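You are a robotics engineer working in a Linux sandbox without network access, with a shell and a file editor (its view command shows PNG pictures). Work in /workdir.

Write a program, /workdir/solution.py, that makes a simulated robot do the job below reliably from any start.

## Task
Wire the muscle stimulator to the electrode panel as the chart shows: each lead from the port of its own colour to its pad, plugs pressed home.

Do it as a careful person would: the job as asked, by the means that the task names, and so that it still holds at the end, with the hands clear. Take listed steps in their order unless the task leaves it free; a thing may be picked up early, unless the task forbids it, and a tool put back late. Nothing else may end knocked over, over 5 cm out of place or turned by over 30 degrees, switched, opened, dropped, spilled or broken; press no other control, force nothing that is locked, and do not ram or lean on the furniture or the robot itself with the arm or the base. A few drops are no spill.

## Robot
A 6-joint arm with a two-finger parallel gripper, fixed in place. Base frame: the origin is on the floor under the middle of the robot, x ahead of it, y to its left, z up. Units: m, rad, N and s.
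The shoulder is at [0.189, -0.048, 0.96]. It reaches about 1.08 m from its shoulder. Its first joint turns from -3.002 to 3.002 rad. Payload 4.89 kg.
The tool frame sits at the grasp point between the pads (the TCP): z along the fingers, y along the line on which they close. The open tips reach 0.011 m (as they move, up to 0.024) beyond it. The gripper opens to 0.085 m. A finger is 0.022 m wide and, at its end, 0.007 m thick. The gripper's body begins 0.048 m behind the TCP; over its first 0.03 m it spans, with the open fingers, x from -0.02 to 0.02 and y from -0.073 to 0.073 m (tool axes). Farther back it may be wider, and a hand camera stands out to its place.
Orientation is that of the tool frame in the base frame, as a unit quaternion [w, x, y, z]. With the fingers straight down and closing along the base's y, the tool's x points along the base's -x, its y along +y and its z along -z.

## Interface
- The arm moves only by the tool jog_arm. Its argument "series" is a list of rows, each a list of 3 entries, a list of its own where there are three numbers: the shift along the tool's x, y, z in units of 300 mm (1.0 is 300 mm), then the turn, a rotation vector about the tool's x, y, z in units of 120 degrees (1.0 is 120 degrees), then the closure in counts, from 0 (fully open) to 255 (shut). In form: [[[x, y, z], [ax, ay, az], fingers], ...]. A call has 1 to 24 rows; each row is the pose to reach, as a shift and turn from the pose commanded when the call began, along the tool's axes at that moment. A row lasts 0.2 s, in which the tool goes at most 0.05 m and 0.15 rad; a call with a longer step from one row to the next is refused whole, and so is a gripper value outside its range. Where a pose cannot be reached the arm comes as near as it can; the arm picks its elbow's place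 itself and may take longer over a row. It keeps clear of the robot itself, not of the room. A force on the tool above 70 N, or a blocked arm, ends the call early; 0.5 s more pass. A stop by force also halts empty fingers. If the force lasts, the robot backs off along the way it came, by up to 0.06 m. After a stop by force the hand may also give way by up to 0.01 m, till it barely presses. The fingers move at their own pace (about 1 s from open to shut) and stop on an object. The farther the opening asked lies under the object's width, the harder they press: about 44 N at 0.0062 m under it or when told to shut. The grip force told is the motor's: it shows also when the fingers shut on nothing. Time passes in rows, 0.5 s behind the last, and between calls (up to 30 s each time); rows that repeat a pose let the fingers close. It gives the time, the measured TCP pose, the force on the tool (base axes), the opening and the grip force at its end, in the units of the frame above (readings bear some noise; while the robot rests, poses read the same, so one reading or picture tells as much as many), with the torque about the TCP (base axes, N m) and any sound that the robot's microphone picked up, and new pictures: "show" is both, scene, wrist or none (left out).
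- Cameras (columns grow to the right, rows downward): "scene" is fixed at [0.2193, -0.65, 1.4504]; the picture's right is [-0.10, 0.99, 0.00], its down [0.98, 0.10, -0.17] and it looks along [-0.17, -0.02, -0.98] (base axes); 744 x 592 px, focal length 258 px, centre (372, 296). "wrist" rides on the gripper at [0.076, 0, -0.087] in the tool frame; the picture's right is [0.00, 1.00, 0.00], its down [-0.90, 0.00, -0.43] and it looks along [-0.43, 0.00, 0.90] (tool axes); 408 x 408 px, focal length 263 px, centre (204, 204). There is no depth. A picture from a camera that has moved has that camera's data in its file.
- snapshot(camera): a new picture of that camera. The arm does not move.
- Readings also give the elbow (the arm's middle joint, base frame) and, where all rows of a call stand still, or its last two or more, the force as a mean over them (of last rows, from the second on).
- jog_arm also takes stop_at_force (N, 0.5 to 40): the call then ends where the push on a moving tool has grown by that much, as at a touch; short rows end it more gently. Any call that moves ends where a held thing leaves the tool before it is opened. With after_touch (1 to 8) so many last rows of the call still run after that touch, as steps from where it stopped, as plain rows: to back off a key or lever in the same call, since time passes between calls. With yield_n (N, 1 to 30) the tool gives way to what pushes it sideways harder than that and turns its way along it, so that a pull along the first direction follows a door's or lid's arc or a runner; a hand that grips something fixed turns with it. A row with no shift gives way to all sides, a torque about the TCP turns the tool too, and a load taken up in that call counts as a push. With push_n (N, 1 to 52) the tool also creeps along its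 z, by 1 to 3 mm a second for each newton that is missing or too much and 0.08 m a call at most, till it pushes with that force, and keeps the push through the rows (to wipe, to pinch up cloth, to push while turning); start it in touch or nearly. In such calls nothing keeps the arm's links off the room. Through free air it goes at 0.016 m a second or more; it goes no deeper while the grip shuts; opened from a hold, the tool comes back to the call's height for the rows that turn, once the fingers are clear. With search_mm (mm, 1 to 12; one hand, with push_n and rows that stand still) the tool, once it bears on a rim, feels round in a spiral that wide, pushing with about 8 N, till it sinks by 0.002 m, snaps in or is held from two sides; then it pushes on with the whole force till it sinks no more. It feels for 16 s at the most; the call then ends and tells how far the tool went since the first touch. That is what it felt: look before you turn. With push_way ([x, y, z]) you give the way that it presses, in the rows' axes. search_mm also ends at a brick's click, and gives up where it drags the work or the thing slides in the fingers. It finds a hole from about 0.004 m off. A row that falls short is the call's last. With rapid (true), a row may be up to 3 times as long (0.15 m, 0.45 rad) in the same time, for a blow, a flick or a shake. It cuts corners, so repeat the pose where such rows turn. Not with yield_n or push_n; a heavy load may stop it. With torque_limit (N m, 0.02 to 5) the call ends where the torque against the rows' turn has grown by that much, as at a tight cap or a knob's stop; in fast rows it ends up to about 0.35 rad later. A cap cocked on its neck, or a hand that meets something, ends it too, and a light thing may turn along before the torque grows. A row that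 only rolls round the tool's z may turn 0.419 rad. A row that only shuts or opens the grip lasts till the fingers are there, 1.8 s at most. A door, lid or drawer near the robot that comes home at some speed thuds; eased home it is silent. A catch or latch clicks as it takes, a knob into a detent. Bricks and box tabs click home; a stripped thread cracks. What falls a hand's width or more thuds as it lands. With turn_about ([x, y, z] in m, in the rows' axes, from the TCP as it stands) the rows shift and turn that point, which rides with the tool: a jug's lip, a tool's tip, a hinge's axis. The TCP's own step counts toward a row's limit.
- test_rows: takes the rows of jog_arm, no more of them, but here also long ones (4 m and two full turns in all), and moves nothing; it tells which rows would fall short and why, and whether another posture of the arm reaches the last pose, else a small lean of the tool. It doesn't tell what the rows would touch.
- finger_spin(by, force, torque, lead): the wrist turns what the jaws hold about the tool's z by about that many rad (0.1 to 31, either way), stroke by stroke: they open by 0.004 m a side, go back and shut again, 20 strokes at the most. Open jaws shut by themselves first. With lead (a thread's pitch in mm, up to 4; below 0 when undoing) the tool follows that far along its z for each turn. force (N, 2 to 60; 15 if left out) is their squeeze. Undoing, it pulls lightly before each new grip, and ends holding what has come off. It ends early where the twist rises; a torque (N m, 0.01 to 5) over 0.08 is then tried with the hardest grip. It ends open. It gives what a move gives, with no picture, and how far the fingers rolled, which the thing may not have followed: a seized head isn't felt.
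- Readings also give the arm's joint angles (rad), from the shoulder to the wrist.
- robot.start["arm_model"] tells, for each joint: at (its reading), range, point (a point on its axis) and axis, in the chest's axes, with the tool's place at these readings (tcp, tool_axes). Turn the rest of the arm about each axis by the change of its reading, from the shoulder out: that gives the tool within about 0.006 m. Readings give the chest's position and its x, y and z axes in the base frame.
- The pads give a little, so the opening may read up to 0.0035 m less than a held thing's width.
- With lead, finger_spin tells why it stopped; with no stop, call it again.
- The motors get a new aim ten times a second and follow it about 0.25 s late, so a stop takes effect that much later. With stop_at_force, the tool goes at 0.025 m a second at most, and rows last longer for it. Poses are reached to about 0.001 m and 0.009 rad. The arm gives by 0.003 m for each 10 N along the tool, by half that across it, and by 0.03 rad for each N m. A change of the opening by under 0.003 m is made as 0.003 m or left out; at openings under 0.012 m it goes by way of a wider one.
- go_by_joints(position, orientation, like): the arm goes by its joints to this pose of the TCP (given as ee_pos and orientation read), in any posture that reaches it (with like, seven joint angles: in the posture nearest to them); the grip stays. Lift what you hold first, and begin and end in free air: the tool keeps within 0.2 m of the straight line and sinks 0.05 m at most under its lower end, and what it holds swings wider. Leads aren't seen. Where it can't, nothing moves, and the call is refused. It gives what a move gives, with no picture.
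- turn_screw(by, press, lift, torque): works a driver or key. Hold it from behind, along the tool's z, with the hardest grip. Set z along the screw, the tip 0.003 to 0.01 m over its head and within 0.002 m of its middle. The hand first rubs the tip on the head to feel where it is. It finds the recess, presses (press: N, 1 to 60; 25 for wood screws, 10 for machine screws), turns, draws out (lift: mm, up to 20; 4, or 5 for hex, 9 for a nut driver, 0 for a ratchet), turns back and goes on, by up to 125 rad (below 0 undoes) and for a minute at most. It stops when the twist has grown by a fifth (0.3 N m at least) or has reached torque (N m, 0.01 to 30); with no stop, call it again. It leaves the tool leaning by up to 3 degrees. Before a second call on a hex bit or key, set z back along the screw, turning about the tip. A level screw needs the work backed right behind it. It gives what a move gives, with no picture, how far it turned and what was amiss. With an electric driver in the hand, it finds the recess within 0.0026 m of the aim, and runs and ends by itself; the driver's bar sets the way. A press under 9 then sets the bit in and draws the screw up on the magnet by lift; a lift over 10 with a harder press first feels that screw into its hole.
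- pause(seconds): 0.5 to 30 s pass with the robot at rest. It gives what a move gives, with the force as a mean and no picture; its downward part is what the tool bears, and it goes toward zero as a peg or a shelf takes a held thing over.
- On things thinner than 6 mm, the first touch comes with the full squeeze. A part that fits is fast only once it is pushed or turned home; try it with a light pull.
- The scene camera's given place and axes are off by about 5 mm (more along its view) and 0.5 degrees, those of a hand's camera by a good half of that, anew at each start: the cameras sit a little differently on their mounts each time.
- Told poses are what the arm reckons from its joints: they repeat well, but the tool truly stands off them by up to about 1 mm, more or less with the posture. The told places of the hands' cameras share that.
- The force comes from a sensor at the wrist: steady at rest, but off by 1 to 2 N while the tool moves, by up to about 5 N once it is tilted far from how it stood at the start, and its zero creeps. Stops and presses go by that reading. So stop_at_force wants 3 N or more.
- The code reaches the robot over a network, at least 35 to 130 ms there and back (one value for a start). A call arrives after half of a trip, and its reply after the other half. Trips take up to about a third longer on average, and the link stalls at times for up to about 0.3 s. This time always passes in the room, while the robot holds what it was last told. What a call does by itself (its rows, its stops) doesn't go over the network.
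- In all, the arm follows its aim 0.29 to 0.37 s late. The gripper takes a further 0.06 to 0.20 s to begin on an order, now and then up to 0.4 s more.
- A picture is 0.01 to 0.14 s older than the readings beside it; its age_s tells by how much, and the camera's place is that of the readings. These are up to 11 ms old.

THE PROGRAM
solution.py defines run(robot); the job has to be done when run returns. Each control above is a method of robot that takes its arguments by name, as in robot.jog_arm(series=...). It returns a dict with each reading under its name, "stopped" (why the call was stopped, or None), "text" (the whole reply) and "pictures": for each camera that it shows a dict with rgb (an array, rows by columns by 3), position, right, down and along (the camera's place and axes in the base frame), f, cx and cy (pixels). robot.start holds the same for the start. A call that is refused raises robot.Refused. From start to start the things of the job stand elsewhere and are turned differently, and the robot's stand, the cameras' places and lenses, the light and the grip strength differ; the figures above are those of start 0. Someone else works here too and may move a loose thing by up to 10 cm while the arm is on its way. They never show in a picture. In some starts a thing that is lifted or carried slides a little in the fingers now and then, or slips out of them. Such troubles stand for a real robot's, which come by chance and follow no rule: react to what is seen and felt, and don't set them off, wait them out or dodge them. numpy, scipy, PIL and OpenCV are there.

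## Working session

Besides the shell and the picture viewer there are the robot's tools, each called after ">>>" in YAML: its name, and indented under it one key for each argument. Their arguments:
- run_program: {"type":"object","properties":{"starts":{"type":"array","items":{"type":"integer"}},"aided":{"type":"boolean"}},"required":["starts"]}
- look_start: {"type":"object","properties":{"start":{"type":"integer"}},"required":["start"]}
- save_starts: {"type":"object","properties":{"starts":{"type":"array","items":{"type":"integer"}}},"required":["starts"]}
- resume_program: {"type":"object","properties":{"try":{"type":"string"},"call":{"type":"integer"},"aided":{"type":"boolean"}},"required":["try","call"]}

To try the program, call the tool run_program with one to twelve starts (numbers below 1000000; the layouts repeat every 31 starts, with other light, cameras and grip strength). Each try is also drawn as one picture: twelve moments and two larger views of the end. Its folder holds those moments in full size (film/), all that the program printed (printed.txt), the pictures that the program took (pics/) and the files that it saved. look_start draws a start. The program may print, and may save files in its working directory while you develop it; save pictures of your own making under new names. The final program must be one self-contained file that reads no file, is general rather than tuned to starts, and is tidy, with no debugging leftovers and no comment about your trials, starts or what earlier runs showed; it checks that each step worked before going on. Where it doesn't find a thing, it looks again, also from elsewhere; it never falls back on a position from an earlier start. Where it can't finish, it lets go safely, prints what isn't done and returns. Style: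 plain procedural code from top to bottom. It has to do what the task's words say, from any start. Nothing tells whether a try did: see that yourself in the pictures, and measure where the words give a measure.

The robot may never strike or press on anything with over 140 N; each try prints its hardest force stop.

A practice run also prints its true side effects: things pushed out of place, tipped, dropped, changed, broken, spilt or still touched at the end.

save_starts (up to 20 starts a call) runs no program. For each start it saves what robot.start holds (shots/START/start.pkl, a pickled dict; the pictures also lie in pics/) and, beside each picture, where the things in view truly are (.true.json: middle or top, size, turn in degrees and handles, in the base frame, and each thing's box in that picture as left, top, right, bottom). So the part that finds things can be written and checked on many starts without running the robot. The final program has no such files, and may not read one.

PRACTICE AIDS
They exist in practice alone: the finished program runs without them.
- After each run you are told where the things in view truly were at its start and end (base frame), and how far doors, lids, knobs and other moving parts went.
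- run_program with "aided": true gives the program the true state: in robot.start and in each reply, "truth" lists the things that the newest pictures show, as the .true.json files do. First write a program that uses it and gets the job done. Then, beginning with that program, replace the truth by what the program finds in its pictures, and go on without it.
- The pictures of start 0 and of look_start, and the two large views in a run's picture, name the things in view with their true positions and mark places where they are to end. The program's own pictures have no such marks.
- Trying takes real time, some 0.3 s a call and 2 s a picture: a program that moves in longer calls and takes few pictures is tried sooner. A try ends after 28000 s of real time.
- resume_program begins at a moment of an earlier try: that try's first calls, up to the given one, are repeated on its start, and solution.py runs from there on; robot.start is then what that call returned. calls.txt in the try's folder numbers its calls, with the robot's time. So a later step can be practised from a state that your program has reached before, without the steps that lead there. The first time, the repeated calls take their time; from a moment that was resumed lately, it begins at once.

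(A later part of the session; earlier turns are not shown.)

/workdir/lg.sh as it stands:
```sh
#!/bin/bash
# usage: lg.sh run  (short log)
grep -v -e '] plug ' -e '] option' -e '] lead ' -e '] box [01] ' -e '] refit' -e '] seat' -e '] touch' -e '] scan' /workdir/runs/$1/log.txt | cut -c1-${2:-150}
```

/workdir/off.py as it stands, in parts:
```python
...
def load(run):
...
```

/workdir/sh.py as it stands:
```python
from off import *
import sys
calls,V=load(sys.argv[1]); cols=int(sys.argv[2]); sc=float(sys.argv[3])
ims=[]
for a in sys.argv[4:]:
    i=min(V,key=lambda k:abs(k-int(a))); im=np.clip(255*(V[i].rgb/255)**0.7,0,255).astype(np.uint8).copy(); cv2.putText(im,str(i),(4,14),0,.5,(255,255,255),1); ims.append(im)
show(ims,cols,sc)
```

View /workdir/v/a.png

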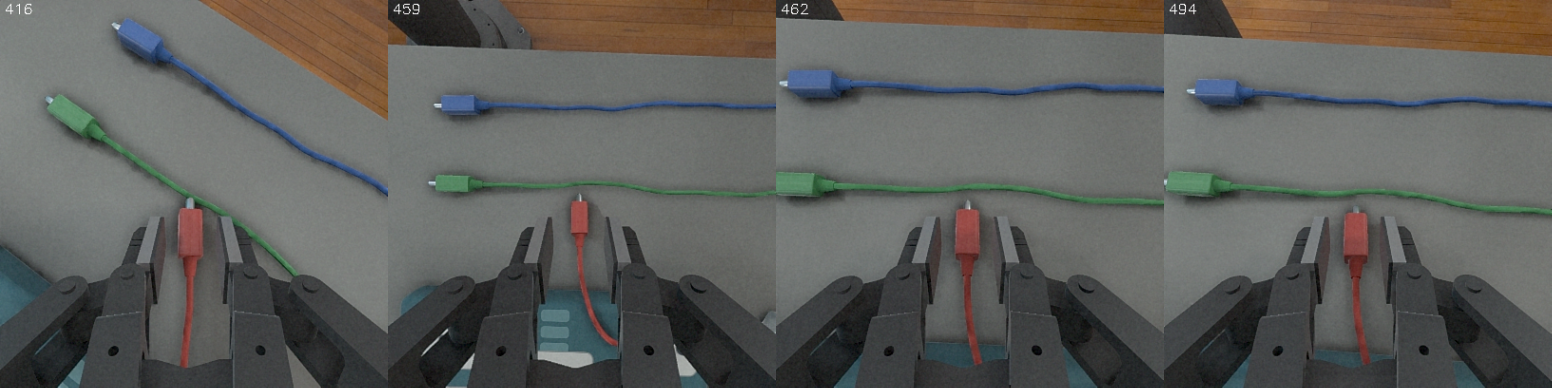

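```bash
cd /workdir && ./lg.sh 031_start45 120 | awk -F'[][]' '($2>=264 && $2<=400) || $2>=640' | grep -v -e collar -e travel -e swept -e loaded -e 'probe [^0]' -e dragged | head -70; python3 sh.py 031_start45 4 0.95 272 277 297 317 353 650 712 727
```

```text
[265] SLID: injected drop 25 27 [ 0.6391 -0.5369  0.8728  1.6601 -0.7829] 0.0
[265] approach -5.5 turn 0.0 run-up 0.0 1
[266] CARRY STOPPED None 0.0
[266] FAILED
[277] CHOICE 2 (0, 2) (0.785, (0.027), 0.0, 0.0022, (0.0))
[277] pinch inf None
[277] DRAG [ 0.5592 -0.3539  0.7845 -1.5458  0.    ] 4.8
[296] CHOICE 2 (0, 2) (0.785, (0.027), 0.0, 0.0022, (0.0))
[308] gap 0.0137 23.6 [3.3, -4.0, 2.3]
[309] approach -6.4 turn 0.0 run-up 0.0 2
[312] hover [ 0.0005 -0.0002  0.    ] slide 0.0025 0.14 [-0.0026  0.      0.0258]
[315] probe 0 0 0.0094 [2.1, -3.3, 11.5]
[348] FAILED
[363] CHOICE 3 (0, 3) (0.785, (0.027), 0.0, 0.0022, (0.0))
[374] gap 0.0137 23.5 [-1.5, 1.2, 0.0]
[375] approach -5.6 turn 0.0 run-up 0.0 2
[378] hover False slide -0.0005 0.12 [-0.0036  0.      0.0243]
[381] probe 0 0 0.0051 [2.2, -3.3, 10.6]
[382] pushed -0.0003 True [1.5, -4.6, 21.4] 0.0137
[390] home 0.0002 [2.9, -4.1, 6.3] 0.0076
[397] CHOICE 3 (1, 4) None
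[397] shift namespace(lean=0.01, along=0.014, gap=(0.021000000000000005), skew=3.141592653589793, lift=0.0022, price=(3.
[643] CHOICE 2 (0, 2) (0.785, (0.027), 0.0, 0.0022, (0.0))
[655] gap 0.0144 23.8 [3.0, -4.1, 2.3]
[657] FLATTENED 0.014 0.0005
[658] approach 0.6 turn 0.0 run-up 0.01 2
[661] hover [ 0.0007 -0.0011  0.    ] slide 0.002 0.15 [-0.0025  0.      0.0253]
[665] probe 0 0 0.0099 [1.4, -2.7, 11.4]
[696] pushed 0.0059 False [2.1, -6.9, 22.6] 0.0137
[698] sideways 0.0007 [-1.9, -8.0, 4.5]
[703] home -0.0071 [3.0, -4.0, 2.4] 0.0092
[705] FAILED
[714] LOOK AGAIN
[728] CHOICE 2 (0, 2) (0.785, (0.027), 0.0, 0.0022, (0.0))
[733] PLUG HAS GONE
[734] FAILED
[743] LOOK AGAIN
[757] CHOICE 2 (0, 2) (0.785, (0.027), 0.0, 0.0022, (0.0))
[757] shift namespace(lean=0.01, along=0, gap=(0.027), skew=0.0, lift=0.0022, price=(0.0))
[766] gap 0.0 19.5 [-0.1, -0.2, 0.3]
[777] LOOK AGAIN
[791] NO CHOICE
[791] PRINT not done: the lead from port 3 to pad A is not plugged in
[791] FILLED 8
[791] real time 1381 cpu 92
```

View /workdir/v/a.png

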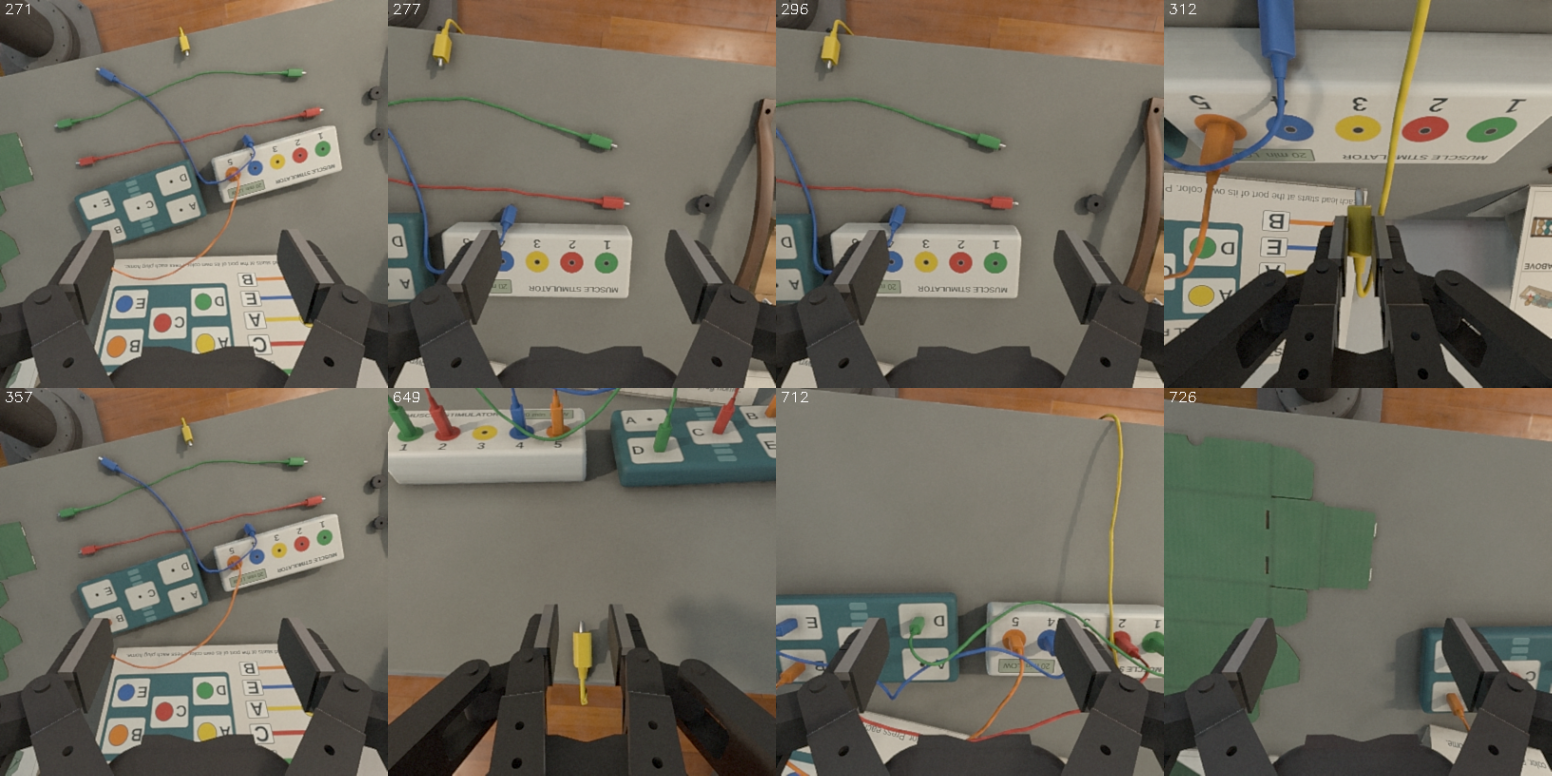

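```bash
cd /workdir && ./lg.sh 031_start45 120 | awk -F'[][]' '($2<=264)' | grep -e CHOICE -e place -e SLID -e shift -e FAILED -e 'home'; python3 - <<'E'
from off import *
calls,V=load('031_start45'); last=None
for i,(n,k,r) in enumerate(calls[:275]):
    T=sorted([tuple(np.round(t['centre'],2).tolist()) for t in r.get('truth',[]) if t['name']=='yellow plug'])
    if len(T)==2 and T!=last: print(i,T); last=T
E
grep -h -A3 '] pushed' runs/0{24,25,28,30}_*/log.txt | grep pushed | awk '{printf "%.3f %s\n", $3,$4}' | sort | uniq -c | tr '\n' ';'
```

```text
[39] CHOICE 4 (0, 4) (0.61, (0.032), 0.18, 0.0052, (9.9))
[39] shift namespace(lean=0.01, along=0.014, gap=(0.021000000000000005), skew=3.141592653589793, lift=0.0022, price=(2.7
[49] place [-0.0314  0.0137 -0.0002  0.      0.    ]
[62] CHOICE 4 (0, 4) (0.785, (0.021), 0.0, 0.0022, (1.2))
[87] home 0.0001 [2.1, -1.5, 6.2] 0.0072
[94] CHOICE 4 (1, 1) None
[94] shift namespace(lean=0.01, along=0.014, gap=(0.021000000000000005), skew=3.141592653589793, lift=0.0022, price=(2.7
[104] place [ 0.0589  0.0144 -0.001   0.      0.    ]
[113] CHOICE 4 (1, 1) (0.785, (0.027), 0.0, 0.0022, (0.0))
[138] home 0.0002 [2.4, -3.6, 6.5] 0.0072
[149] CHOICE 2 (0, 2) (0.785, (0.027), 0.0, 0.0022, (0.0))
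[166] SLID: injected drop 21 27 [ 0.6741 -0.4369  0.8779  1.6622 -0.7904] 0.0
[167] FAILED
[178] CHOICE 2 (0, 2) (0.61, (0.027), 0.0, 0.0052, (2.9))
[196] SLID: injected drop 8 21 [ 0.6849 -0.4342  0.8585  1.5828 -0.2638] 0.0
[197] FAILED
[208] CHOICE 2 (0, 2) (0.785, (0.027), 0.0, 0.0052, (1.5))
[237] home -0.0075 [2.8, -4.1, 1.6] 0.0095
[239] FAILED
[248] CHOICE 3 (0, 3) (0.785, (0.027), 0.0, 0.0022, (0.0))
0 [(0.34, -0.36, 0.75), (0.81, -0.37, 0.75)]
161 [(0.35, -0.36, 0.75), (0.81, -0.37, 0.81)]
162 [(0.34, -0.36, 0.75), (0.67, -0.43, 0.86)]
163 [(0.34, -0.36, 0.75), (0.68, -0.46, 0.86)]
164 [(0.34, -0.36, 0.75), (0.7, -0.46, 0.75)]
192 [(0.34, -0.38, 0.75), (0.7, -0.46, 0.81)]
193 [(0.34, -0.36, 0.75), (0.68, -0.45, 0.83)]
194 [(0.34, -0.36, 0.75), (0.7, -0.44, 0.75)]
220 [(0.34, -0.36, 0.75), (0.7, -0.44, 0.81)]
221 [(0.52, -0.31, 0.66), (0.69, -0.58, 0.86)]
222 [(0.54, -0.31, 0.66), (0.69, -0.6, 0.86)]
224 [(0.56, -0.31, 0.64), (0.69, -0.6, 0.82)]
225 [(0.56, -0.31, 0.64), (0.69, -0.6, 0.81)]
230 [(0.56, -0.31, 0.63), (0.69, -0.6, 0.8)]
231 [(0.56, -0.31, 0.64), (0.69, -0.6, 0.81)]
234 [(0.57, -0.31, 0.61), (0.69, -0.61, 0.81)]
235 [(0.57, -0.31, 0.62), (0.69, -0.62, 0.84)]
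236 [(0.58, -0.31, 0.62), (0.7, -0.62, 0.84)]
237 [(0.57, -0.31, 0.62), (0.7, -0.62, 0.82)]
238 [(0.58, -0.31, 0.62), (0.69, -0.62, 0.82)]
239 [(0.61, -0.32, 0.54), (0.68, -0.52, 0.84)]
240 [(0.62, -0.32, 0.53), (0.65, -0.52, 0.85)]
241 [(0.56, -0.36, 0.75), (0.56, -0.31, 0.31)]
243 [(0.54, -0.32, 0.31), (0.56, -0.36, 0.75)]
244 [(0.53, -0.33, 0.31), (0.56, -0.36, 0.75)]
245 [(0.56, -0.36, 0.75), (0.58, -0.33, 0.31)]
246 [(0.56, -0.36, 0.75), (0.59, -0.32, 0.31)]
247 [(0.54, -0.33, 0.31), (0.56, -0.36, 0.75)]
249 [(0.55, -0.33, 0.31), (0.56, -0.36, 0.75)]
251 [(0.56, -0.36, 0.75), (0.58, -0.33, 0.31)]
255 [(0.54, -0.32, 0.31), (0.56, -0.36, 0.75)]
257 [(0.55, -0.33, 0.31), (0.56, -0.36, 0.75)]
258 [(0.56, -0.36, 0.75), (0.57, -0.33, 0.31)]
259 [(0.56, -0.36, 0.75), (0.58, -0.33, 0.31)]
260 [(0.56, -0.36, 0.75), (0.57, -0.33, 0.31)]
261 [(0.56, -0.36, 0.75), (0.56, -0.33, 0.31)]
     11 -0.000 False;     29 -0.000 True;      6 -0.001 False;     16 -0.001 True;      1 -0.002 False;      7 -0.002 True;      2 -0.003 False;      2 -0.003 True;      1 -0.004 False;      5 0.000 False;     58 0.000 True;     12 0.001 False;    129 0.001 True;     21 0.002 True;      1 0.003 False;      5 0.003 True;      2 0.005 False;      1 0.006 False;
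```

```bash
cd /workdir && ls && wc -l parts/* && cat build.sh final.sh && cat parts/a_head.py
```

```text
__pycache__
build.sh
clean.py
devwrap.py
ed.py
faults.py
faults_on.py
final.sh
lg.sh
lib.py
mont.py
mv.py
off.py
parts
pics
res.py
runs
sh.py
shots
sl.py
solution.py
src.py
start0
t1.py
t2.py
t3.py
t4.py
t5.py
ti.py
tr.py
v
  259 parts/a_head.py
  284 parts/b_boxes.py
  204 parts/c_plugs.py
  136 parts/d_room.py
  660 parts/e_work.py
   24 parts/z_run.py
 1567 total
#!/bin/bash
cd /workdir; cat parts/*.py > src.py; cp devwrap.py solution.py; python3 -c "import ast;ast.parse(open('src.py').read())"
#!/bin/bash
cd /workdir; cat parts/*.py | grep -v -E '^\s*(if [^:]*: )?log\(' > clean.py; python3 -c "import ast;ast.parse(open('clean.py').read())" && cp clean.py solution.py; grep -n 'log(' solution.py; awk 'length>120{print FILENAME": "FNR": "length}' solution.py; wc -l solution.py
"""Wire the muscle stimulator to the electrode panel as the chart shows.

The hand camera finds the two boxes, calibrates itself on their sockets and reads the chart.  Each plug is
taken off the table with the hand leaning back, so that a quarter turn stands it upright over its socket.
A hand pose is [x, y, z, heading, pitch]: the heading points to the camera's side of the hand, the fingers
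lean towards it by the pitch, and they always close along a level line.
"""
import itertools
from types import SimpleNamespace

import cv2
import numpy as np
from scipy import ndimage, optimize, sparse, spatial
from scipy.sparse.csgraph import dijkstra
from scipy.spatial.transform import Rotation

UP = np.array([0.0, 0.0, 1.0])

# The arm and its hand
ARM_BASE = np.array([0.06, 0.0, 0.96])
UPPER_ARM, FOREARM, ARM_OFFSET, WRIST_LINK, HAND_LENGTH = 0.425, 0.392, 0.134, 0.1, 0.242
CAMERA_AT = np.array([0.076, 0.0, -0.087])
CAMERA_TILT = 0.445
PAD_TIP, PAD_HALF_WIDTH = 0.024, 0.011
OPEN, SHUT = 0, 255
LIGHT_TOUCH = 6

# The boxes, in their own axes (to the right, to the back)
STIMULATOR = SimpleNamespace(
    name="stimulator", half=(0.12, 0.045), height=0.045, blank=(0.022, -0.028),
    holes=np.array([[0.044 * k, -0.007] for k in range(-2, 3)]))
PANEL = SimpleNamespace(
    name="panel", half=(0.125, 0.0625), height=0.032, blank=(0.005, -0.037),
    holes=np.array([[-0.077, 0.031], [0.087, 0.031], [0.005, 0.0], [-0.077, -0.031], [0.087, -0.031]]))
PAD_NAMES = "ABCDE"

# A plug, from its body's middle
BODY_HALF, PLUG_HALF, PIN_LENGTH, COLLAR_LENGTH = 0.014, 0.007, 0.010, 0.010
LEAD_LENGTH, LEAD_RADIUS = 0.42, 0.002
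SUNK, HOME_WITHIN = 0.002, 0.0013

# Fruitless tries in a row after which a lead is left alone, and tries in all
MOST_TRIES, MOST_ROUNDS = 7, 22

# What the program knows at present
S = SimpleNamespace()


class GiveUp(Exception):
    """The job cannot be carried on."""


# ---------------------------------------------------------------- geometry

def unit(v):
    return np.asarray(v, float) / np.linalg.norm(v)


def level(angle):
    return np.array([np.cos(angle), np.sin(angle), 0.0])


def bearing(v):
    return np.arctan2(v[1], v[0])


def wrap(angle):
    return (angle + np.pi) % (2 * np.pi) - np.pi


def circle(radius):
    return radius * np.array([level(angle) for angle in np.linspace(0, 2 * np.pi, 20, endpoint=False)])


def axes(pose):
    """The tool's axes as columns."""
    h, c, s = level(pose[3]), np.cos(pose[4]), np.sin(pose[4])
    return np.column_stack([c * h + s * UP, [h[1], -h[0], 0.0], s * h - c * UP])


def shifted(pose, by):
    return np.r_[pose[:3] + by, pose[3:]]


def arm_posture(pose):
    """Joint angles and the places of the wrist's joints, or None out of reach."""
    R = axes(pose)
    z = R[:, 2]
    wrist = pose[:3] - HAND_LENGTH * z
    reach = np.hypot(*(wrist - ARM_BASE)[:2])
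    if reach < 2 * ARM_OFFSET:
        return None
    pan = bearing(wrist - ARM_BASE) - np.arcsin(ARM_OFFSET / reach)
    out, side = level(pan), level(pan + np.pi / 2)
    link = unit(np.cross(z, side))
    knuckle = wrist - WRIST_LINK * link
    r, h = (knuckle - ARM_BASE) @ out, knuckle[2] - ARM_BASE[2]
    cosine = (r * r + h * h - UPPER_ARM ** 2 - FOREARM ** 2) / (2 * UPPER_ARM * FOREARM)
    if abs(cosine) > 0.98:
        return None
    elbow = np.arccos(cosine)
    shoulder = np.arctan2(r, h) - np.arctan2(FOREARM * np.sin(elbow), UPPER_ARM + FOREARM * cosine)
    joints = np.array([pan, shoulder, elbow, shoulder + elbow + np.arctan2(link[2], link @ out),
                       np.arccos(z @ side), np.arctan2(R[:, 0] @ np.cross(link, z), -R[:, 0] @ link)])
    if (joints < S.joint_range[:, 0] + 0.02).any() or (joints > S.joint_range[:, 1] - 0.02).any():
        return None
    elbow_at = ARM_BASE + UPPER_ARM * (np.sin(shoulder) * out + np.cos(shoulder) * UP)
    return SimpleNamespace(joints=joints, wrist=wrist, knuckle=knuckle, side=side, elbow=elbow_at)


def unwound(pose):
    """The pose with its heading counted from straight away from the robot, which the wrist cannot pass."""
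    wrist = pose[:3] - HAND_LENGTH * axes(pose)[:, 2] - ARM_BASE
    pan = bearing(wrist) - np.arcsin(min(1.0, ARM_OFFSET / np.hypot(wrist[0], wrist[1])))
    return np.r_[pose[:3], pan + (pose[3] - pan) % (2 * np.pi), pose[4]]


def line(start, end, step=0.04, turn=0.12):
    """Poses from the start to the end, a row apart."""
    start, end = unwound(start), unwound(end)
    count = max(np.linalg.norm(end[:3] - start[:3]) / step, np.linalg.norm(end[3:] - start[3:]) / turn, 1)
    return list(np.linspace(start, end, int(np.ceil(count)) + 1)[1:])


# ---------------------------------------------------------------- moving

def tool():
    """The measured place and axes of the tool."""
    w, x, y, z = S.reading["orientation"]
    return np.array(S.reading["ee_pos"], float), Rotation.from_quat([x, y, z, w]).as_matrix()


def here():
    place, R = tool()
    heading = bearing(R[:, 1]) + np.pi / 2
    return np.r_[place, heading, np.arctan2(R[:, 2] @ level(heading), -R[2, 2])]


def jog(rows, **options):
    S.reading = S.robot.jog_arm(series=rows, **options)
    return S.reading


def follow(poses, **options):
    """Run through the poses; False if the arm was stopped on the way."""
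    for first in range(0, len(poses), 20):
        place, R = tool()
        rows = [[list(R.T @ (pose[:3] - place) / 0.3),
                 list(Rotation.from_matrix(R.T @ axes(pose)).as_rotvec() / np.radians(120)), S.grip]
                for pose in poses[first:first + 20]]
        if jog(rows, **options)["stopped"] or "out of reach" in S.reading["text"]:
            return False
    return True


def route(start, *stops, step=0.04):
    poses = []
    for stop in stops:
        poses += line(poses[-1] if poses else start, stop, step)
    return poses


def move(*stops, step=0.04, **options):
    poses = route(here(), *stops, step=step)
    return follow(poses + poses[-1:], **options)


def set_grip(count):
    S.grip = count
    jog([[[0, 0, 0], [0, 0, 0], count]])


def press(force, rows=4):
    """Push straight down with a force; True if a plug is heard to snap."""
    reply = jog([[[0, 0, 0], [0, 0, 0], S.grip]] * rows, push_n=force, push_way=list(tool()[1].T @ -UP))
    return any(row.startswith("heard") and ("snap" in row or "click" in row) for row in reply["text"].splitlines())


def grip_for(gap):
    return int(round(np.interp(gap, [0.0, 0.0163, 0.0284, 0.085], [255, 205, 170, 0])))


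# ---------------------------------------------------------------- pictures

def snapshot():
    picture = S.robot.snapshot(camera="wrist")["pictures"]["wrist"]
    return SimpleNamespace(
        rgb=np.asarray(picture["rgb"], np.float32), f=picture["f"], centre=np.array([picture["cx"], picture["cy"]]),
        told_place=np.array(picture["position"], float), gap=S.reading["finger_gap"], tool=tool(),
        told_axes=np.column_stack([picture[k] for k in ("right", "down", "along")]))


def camera(view, mount=None):
    """The camera's place and axes, corrected for how it sits on its mount."""
    mount = S.mount if mount is None else mount
    return view.told_place + view.told_axes @ mount[:3], view.told_axes @ Rotation.from_rotvec(mount[3:]).as_matrix()


def project(view, points, mount=None):
    """Column and row of each point."""
    place, R = camera(view, mount)
    local = (points - place) @ R
    return view.centre - 0.5 + view.f * local[..., :2] / np.maximum(local[..., 2:], 1e-3)


def on_plane(view, pixels, height):
    """Where the pixels' rays meet a level plane."""
    place, R = camera(view)
    pixels = (np.asarray(pixels, float) + 0.5 - view.centre) / view.f
    rays = np.concatenate([pixels, np.ones_like(pixels[..., :1])], -1) @ R.T
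    return place + rays * (height - place[2]) / np.minimum(rays[..., 2:], -0.05)


def sample(view, image, points):
    """The image's values at a grid of points, and where these are in the picture and not behind the fingers."""
    pixels = project(view, points).astype(np.float32)
    values = cv2.remap(image, pixels, None, cv2.INTER_LINEAR, borderMode=cv2.BORDER_REPLICATE)
    return values, cv2.remap(unhidden(view), pixels, None, cv2.INTER_NEAREST) > 0


def plane_grid(origin, yaw, half_x, half_y, cell):
    """A level grid of points: columns along the yaw, rows to its left."""
    nx, ny = int(round(half_x / cell)), int(round(half_y / cell))
    x, y = np.meshgrid(np.arange(-nx, nx + 1) * cell, np.arange(-ny, ny + 1) * cell)
    return origin + x[..., None] * level(yaw) + y[..., None] * level(yaw + np.pi / 2)


def hand_blocks(gap):
    """The corners of the convex pieces that make up the fingers and the palm, in the tool's frame."""
    g = gap / 2
    tip = PAD_TIP - 0.013 * (gap / 0.085) ** 3
    elbow = 0.064 + 0.012 * gap / 0.085
    outlines = [(PAD_HALF_WIDTH, [(g, tip), (g + 0.007, tip), (g + 0.007, tip - 0.038), (g, tip - 0.038)]),
                (PAD_HALF_WIDTH, [(g + 0.007, tip - 0.006), (g + 0.0135, tip - 0.007), (g + 0.0135, tip - 0.04),
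                                  (g + 0.007, tip - 0.04)]),
                (0.0135, [(g + 0.007, tip - 0.037), (g + 0.027, tip - 0.046), (elbow, -0.066), (0.04, -0.08),
                          (0.02, -0.06)]),
                (0.0195, [(g, tip - 0.04), (g + 0.012, tip - 0.04), (0.02, -0.083), (0.007, -0.083)]),
                (0.018, [(0.0, -0.048), (0.022, -0.048), (0.04, -0.08), (0.0, -0.08)])]
    return [np.array([(x, side * y, z) for x in (-half, half) for y, z in outline])
            for half, outline in outlines for side in (-1, 1)]


def unhidden(view):
    """1 where the picture does not show the robot's own hand."""
    if not hasattr(view, "free"):
        view.free = np.ones(view.rgb.shape[:2], np.uint8)
        place, R = view.tool
        for block in hand_blocks(view.gap):
            outline = cv2.convexHull(np.round(project(view, place + block @ R.T)).astype(np.int32))
            cv2.fillConvexPoly(view.free, outline, 0)
    return view.free


def viewpoint(target, distance, heading, slant=0.0):
    """The pose whose camera sees the target above the fingers, from a slant on the heading's side."""
    pose = np.array([0.0, 0.0, 0.0, heading, CAMERA_TILT - 0.22 - slant])
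    eye = target + distance * (np.cos(slant) * UP + np.sin(slant) * level(heading))
    return shifted(pose, eye - axes(pose) @ CAMERA_AT)
```

```bash
cd /workdir && cat parts/c_plugs.py
```

```text
# ---------------------------------------------------------------- plugs and leads in the pictures

def plug_axes(plug):
    """Columns: towards the pin, across, and the third way."""
    return Rotation.from_euler("ZYX", [plug.yaw, -plug.rise, plug.roll]).as_matrix()


def table_map(views, centre, half_x, half_y):
    """The loose colours on the table from above in millimetre cells, each from the nearest camera that sees it."""
    grid = plane_grid(np.r_[centre[:2], S.table + PLUG_HALF], S.front + np.pi / 2, half_x, half_y, 0.001)
    shares, nearest = np.zeros(grid.shape[:2] + (5,), np.float32), np.full(grid.shape[:2], np.inf)
    bare = np.zeros(grid.shape[:2], bool)
    for view in views:
        shades, seen = sample(view, tint(view), grid)
        distance = np.where(seen, np.linalg.norm(grid - camera(view)[0], axis=-1), np.inf)
        nearer = distance < nearest
        shares[nearer], bare[nearer] = colour_shares(shades[nearer]), np.linalg.norm(shades[nearer], axis=-1) < 0.2
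        nearest = np.minimum(nearest, distance)
        for colour in range(5):
            fixed = np.zeros(view.rgb.shape[:2], np.uint8)
            rims = [socket(0, colour) + circle(0.017)]
            rims += [socket(*where) + np.vstack([circle(0.011), circle(0.011) + 0.04 * UP])
                     for where in sockets_of(colour) if where in S.filled]
            for rim in rims:
                cv2.fillConvexPoly(fixed, cv2.convexHull(np.round(project(view, rim)).astype(np.int32)), 1)
            shares[nearer & (sample(view, fixed, grid)[0] > 0), colour] = 0
    return SimpleNamespace(grid=grid, shares=shares, bare=bare, views=views)


def cell_of(chart, points):
    """Row and column of points on a table map."""
    offset = (np.asarray(points) - chart.grid[0, 0]) / 0.001
    return np.stack([offset @ unit(chart.grid[1, 0] - chart.grid[0, 0]),
                     offset @ unit(chart.grid[0, 1] - chart.grid[0, 0])])


def spot_plugs(chart, colour):
    """Plug-shaped patches of a colour with a lead at one end, the likeliest first."""
    share = chart.shares[..., colour]
    blob = cv2.GaussianBlur(share, (0, 0), 4.5)
    peaks = (blob == cv2.dilate(blob, np.ones((25, 25)))) & (blob > 0.5) & (blob > cv2.blur(share, (45, 45)) + 0.25)
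    share = cv2.GaussianBlur(share, (0, 0), 0.8)
    yaws = np.arange(0, 2 * np.pi, 0.1)
    starts = np.array(list(itertools.product(np.arange(-8, 9, 2.0), (-1.5, 0.0, 1.5)))) @ [1, 1j]

    def under(peak, alongs, acrosses):
        offsets = np.add.outer(np.asarray(alongs), 1j * np.asarray(acrosses))
        spots = (starts[:, None, None] + offsets) * np.exp(1j * yaws)[:, None, None, None]
        return ndimage.map_coordinates(share, [peak[0] + spots.imag, peak[1] + spots.real], order=1)

    plugs = []
    for peak in np.argwhere(peaks):
        body = under(peak, range(-12, 13, 3), (-4.5, 0, 4.5)).mean((2, 3))
        sides = under(peak, range(-12, 13, 4), (-13, 13)).mean((2, 3))
        ahead = under(peak, (20, 23, 26), (-4, 0, 4)).mean((2, 3))
        shoulders = under(peak, (-21, -25), (-9, 9)).mean((2, 3))
        tail = under(peak, range(-34, -17, 4), (-3, -1.5, 0, 1.5, 3)).max(3).mean(2)
        scores = body - sides - 0.7 * ahead - 0.7 * shoulders + 0.4 * tail
        turn, start = np.unravel_index(scores.argmax(), scores.shape)
        yaw = yaws[turn] + bearing(chart.grid[0, 1] - chart.grid[0, 0])
        centre = chart.grid[tuple(peak)] + 0.001 * (starts[start].real * level(yaw)
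                                                    + starts[start].imag * level(yaw + np.pi / 2))
        if scores.max() > 0.7 and (centre - S.middle) @ level(S.front) > -0.11:
            plugs.append(SimpleNamespace(colour=colour, centre=centre, yaw=yaw, rise=0.0, roll=0.0,
                                         score=scores.max()))
    plugs.sort(key=lambda plug: -plug.score)
    return [plug for k, plug in enumerate(plugs)
            if all(np.linalg.norm(plug.centre - other.centre) > 0.02 for other in plugs[:k])]


def outline_patch(view, colour, centre, R, margin, past_fingers=True):
    """The pixels about a plug that can tell where its outline is, with their share of its colour."""
    ends = project(view, centre + np.outer([BODY_HALF + 0.002, -BODY_HALF - 0.003], R[:, 0]))
    scale = view.f / np.linalg.norm(centre - camera(view)[0])
    near = np.zeros(view.rgb.shape[:2], np.uint8)
    cv2.line(near, *[tuple(int(c) for c in end.round()) for end in ends], 1, int(2 * scale * (PLUG_HALF + margin)))
    rows, columns = np.nonzero(near * unhidden(view) if past_fingers else near)
    shares = colour_shares(tint(view)[rows, columns])
    own = shares[:, colour]
    usable = (shares.max(1) < 0.4) | (own > 0)
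    full = max(0.5, np.percentile(own, 85)) if len(own) else 1.0
    return view, np.c_[columns, rows][usable].astype(float), np.minimum(own[usable] / full, 1)


def outline_misses(patch, centre, R, swell):
    """How far the outline of a plug in this pose is from the colours of a patch, pixel by pixel."""
    view, pixels, share = patch
    corners = np.array(list(itertools.product((-1, 1), repeat=3))) * (np.array([BODY_HALF, PLUG_HALF, PLUG_HALF]) - 0.001)
    scale = view.f / ((centre - camera(view)[0]) @ camera(view)[1][:, 2])
    drawn = project(view, centre + corners @ R.T)
    hull = drawn[cv2.convexHull(drawn.astype(np.float32), returnPoints=False)[:, 0]]
    edges = np.roll(hull, -1, axis=0) - hull
    normals = np.c_[edges[:, 1], -edges[:, 0]] / np.linalg.norm(edges, axis=1, keepdims=True).clip(1e-6)
    body = (pixels @ normals.T - (hull * normals).sum(1)).max(1) - 0.001 * scale
    root, end = project(view, centre - np.outer([BODY_HALF, BODY_HALF + 0.025], R[:, 0]))
    part = np.clip((pixels - root) @ (end - root) / ((end - root) @ (end - root) + 1e-6), 0, 1)
    radius = np.interp(part, [0.0, 0.3, 0.5], [0.0036, 0.003, LEAD_RADIUS])
    collar = np.linalg.norm(pixels - root - part[:, None] * (end - root), axis=1) - radius * scale
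    return 0.5 - 0.5 * np.tanh((np.minimum(body, collar) - swell) / 1.3) - share


def fit_plug(plug, views):
    """The pose of a loose plug that fits its outlines in the views; its misfit is near 0 if all agree."""
    def build(x):
        height = floor + PLUG_HALF + BODY_HALF * abs(np.sin(x[4])) + x[2]
        return SimpleNamespace(colour=plug.colour, centre=np.r_[x[:2], height], yaw=x[3], rise=x[4], roll=x[5])

    def misses(x):
        posed = build(x)
        lying = [x[2] / 0.004, x[4] / 0.15, x[5] / 0.2, (x[6] - 0.5) / 0.5]
        return np.concatenate([outline_misses(patch, posed.centre, plug_axes(posed), x[6]) for patch in patches]
                              + [0.4 * np.array(lying)])

    floor = ground(plug.centre)
    x = np.r_[plug.centre[:2], max(plug.centre[2] - floor - PLUG_HALF, 0.001), plug.yaw, plug.rise, plug.roll, 0.5]
    for margin in (0.009, 0.005):
        patches = [outline_patch(view, plug.colour, build(x).centre, plug_axes(build(x)), margin) for view in views]
        patches = [patch for patch in patches if len(patch[2]) > 60]
        fit = optimize.least_squares(misses, x, x_scale=[0.001] * 3 + [0.1] * 3 + [0.5], loss="soft_l1", f_scale=0.3,
                                     bounds=([-np.inf, -np.inf, 0] + [-np.inf] * 3 + [-1], [np.inf] * 6 + [2]), max_nfev=25)
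        x = fit.x
    fitted = build(x)
    fitted.rise *= fitted.rise ** 2 / (fitted.rise ** 2 + 0.17 ** 2)
    fitted.misfit = np.sqrt(np.mean(fit.fun[:-4] ** 2)) if patches else 1.0
    return fitted


def measure_plug(plug, views):
    """A spotted plug's pose in space: first its height along the nearest camera's ray, then the full fit."""
    def coloured(view, centre, yaw, length=0.012, width=0.004):
        shades, seen = sample(view, tint(view), plane_grid(centre, yaw, length, width, 0.004))
        return colour_shares(shades)[..., plug.colour].mean() * seen.all()

    views = sorted((view for view in views if coloured(view, plug.centre, plug.yaw, 0.024, 0.016)),
                   key=lambda view: np.linalg.norm(camera(view)[0] - plug.centre))[:3]
    if not views:
        return None
    places = [on_plane(views[0], project(views[0], plug.centre), S.table + PLUG_HALF + lift)
              for lift in np.arange(0, 0.07, 0.004)]
    plug.centre = max(places, key=lambda place: sum(coloured(view, place, plug.yaw) for view in views) - 2 * place[2])
    score, plug = plug.score, fit_plug(plug, views)
    plug.doubt = plug.misfit - 0.2 * score + 0.1 * ((plug.centre - S.middle) @ level(S.front) < 0)
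    inside, around = (coloured(views[0], plug.centre, plug.yaw, *size) for size in ((0.008, 0.004), (0.024, 0.016)))
    plausible = inside > 0.55 and 0 < around < 0.6 * inside and box_distance(plug.centre) > 0.002
    return plug if plausible and plug.misfit < 0.23 else None


def slide_along(patch, centre, R, outside):
    """How far along its axis a plug stands from where it is believed to be, and the misfit there.

    The plug's colour outside its outline counts by the given weight, since a thing behind it may have the same.
    """
    slides = np.arange(-0.012, 0.0121, 0.0005)
    misses = np.array([outline_misses(patch, centre + slide * R[:, 0], R, 0.3) for slide in slides])
    misfits = np.sqrt(np.mean(np.maximum(misses, -outside * misses) ** 2, axis=1))
    return slides[misfits.argmin()], misfits.min()


def follow_lead(chart, plug):
    """Points along the lead that leaves a plug, each with the bearing back towards the plug."""
    share = cv2.GaussianBlur(chart.shares[..., plug.colour], (0, 0), 1.2)
    point, way, spots = plug.centre - (BODY_HALF + COLLAR_LENGTH) * level(plug.yaw), plug.yaw, []
    view = min(chart.views, key=lambda view: np.linalg.norm(camera(view)[0] - point))
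    for _ in range(12):
        ways = way + np.linspace(-0.5, 0.5, 21)
        steps = point - np.multiply.outer([0.006, 0.012], [level(way) for way in ways])
        found = ndimage.map_coordinates(share, cell_of(chart, steps), order=1).mean(0)
        if found.max() < 0.25:
            break
        way, point = ways[found.argmax()], steps[1, found.argmax()]
        spots.append((on_plane(view, project(view, np.r_[point[:2], chart.grid[0, 0, 2]]), S.table + LEAD_RADIUS), way))
    return spots


def far_end(view, colour, origin):
    """Points near the farthest place from the origin at which a lead is seen on the table, each with its bearing."""
    chart = table_map([view], bench(0.0, 0.16), 0.52, 0.27)
    thin = (chart.shares[..., colour] > 0.35) & (cv2.blur(chart.bare.astype(np.float32), (51, 51)) > 0.55)
    pieces = ndimage.label(cv2.dilate(thin.astype(np.uint8), np.ones((21, 21))))[0]
    points = chart.grid[thin & (pieces == np.bincount(pieces[thin], minlength=1).argmax())]
    tip = max(points, key=lambda point: np.linalg.norm(point - origin), default=origin)
    bands = [points[abs(np.linalg.norm(points - tip, axis=1) - back) < 0.005] for back in np.arange(0.005, 0.09, 0.012)]
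    middles = [band.mean(0) for band in bands if len(band)]
    return [(point, bearing(outer - inner)) for outer, point, inner in zip(middles, middles[1:], middles[2:])]


def covered_length(chart, ends):
    """For how many millimetres the lead between two plugs is hidden under other loose leads."""
    colour = ends[0].colour
    loose = [other for other in range(5) if other != colour and len(free_sockets(other)) == 2]
    own, foreign = chart.shares[..., colour], chart.shares[..., loose].sum(-1)
    cost = np.where(foreign > 0.4, 1.0, np.where(own > 0.35, 0.0, 0.3)) + 1e-4
    cost[(chart.shares.sum(-1) > 0.4) & (foreign + own < 0.4)] = 0.01
    usable = cv2.dilate((chart.shares.sum(-1) > 0.3).astype(np.uint8), np.ones((5, 5))) > 0
    index = np.cumsum(usable).reshape(usable.shape) - 1
    links = [(index[a][both], index[b][both], (cost[a][both] + cost[b][both]) / 2)
             for a, b in ((np.s_[1:], np.s_[:-1]), (np.s_[:, 1:], np.s_[:, :-1])) for both in [usable[a] & usable[b]]]
    first, second, weights = (np.concatenate(column) for column in zip(*links))
    graph = sparse.csr_matrix((weights, (first, second)), shape=(usable.sum(),) * 2)
    cells = cell_of(chart, [plug.centre + 0.01 * level(plug.yaw) for plug in ends]).round().astype(int)
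    source, target = index[tuple(np.clip(cells, 0, np.array(usable.shape)[:, None] - 1))]
    return min(dijkstra(graph, directed=False, indices=source)[target], 20.0)
```

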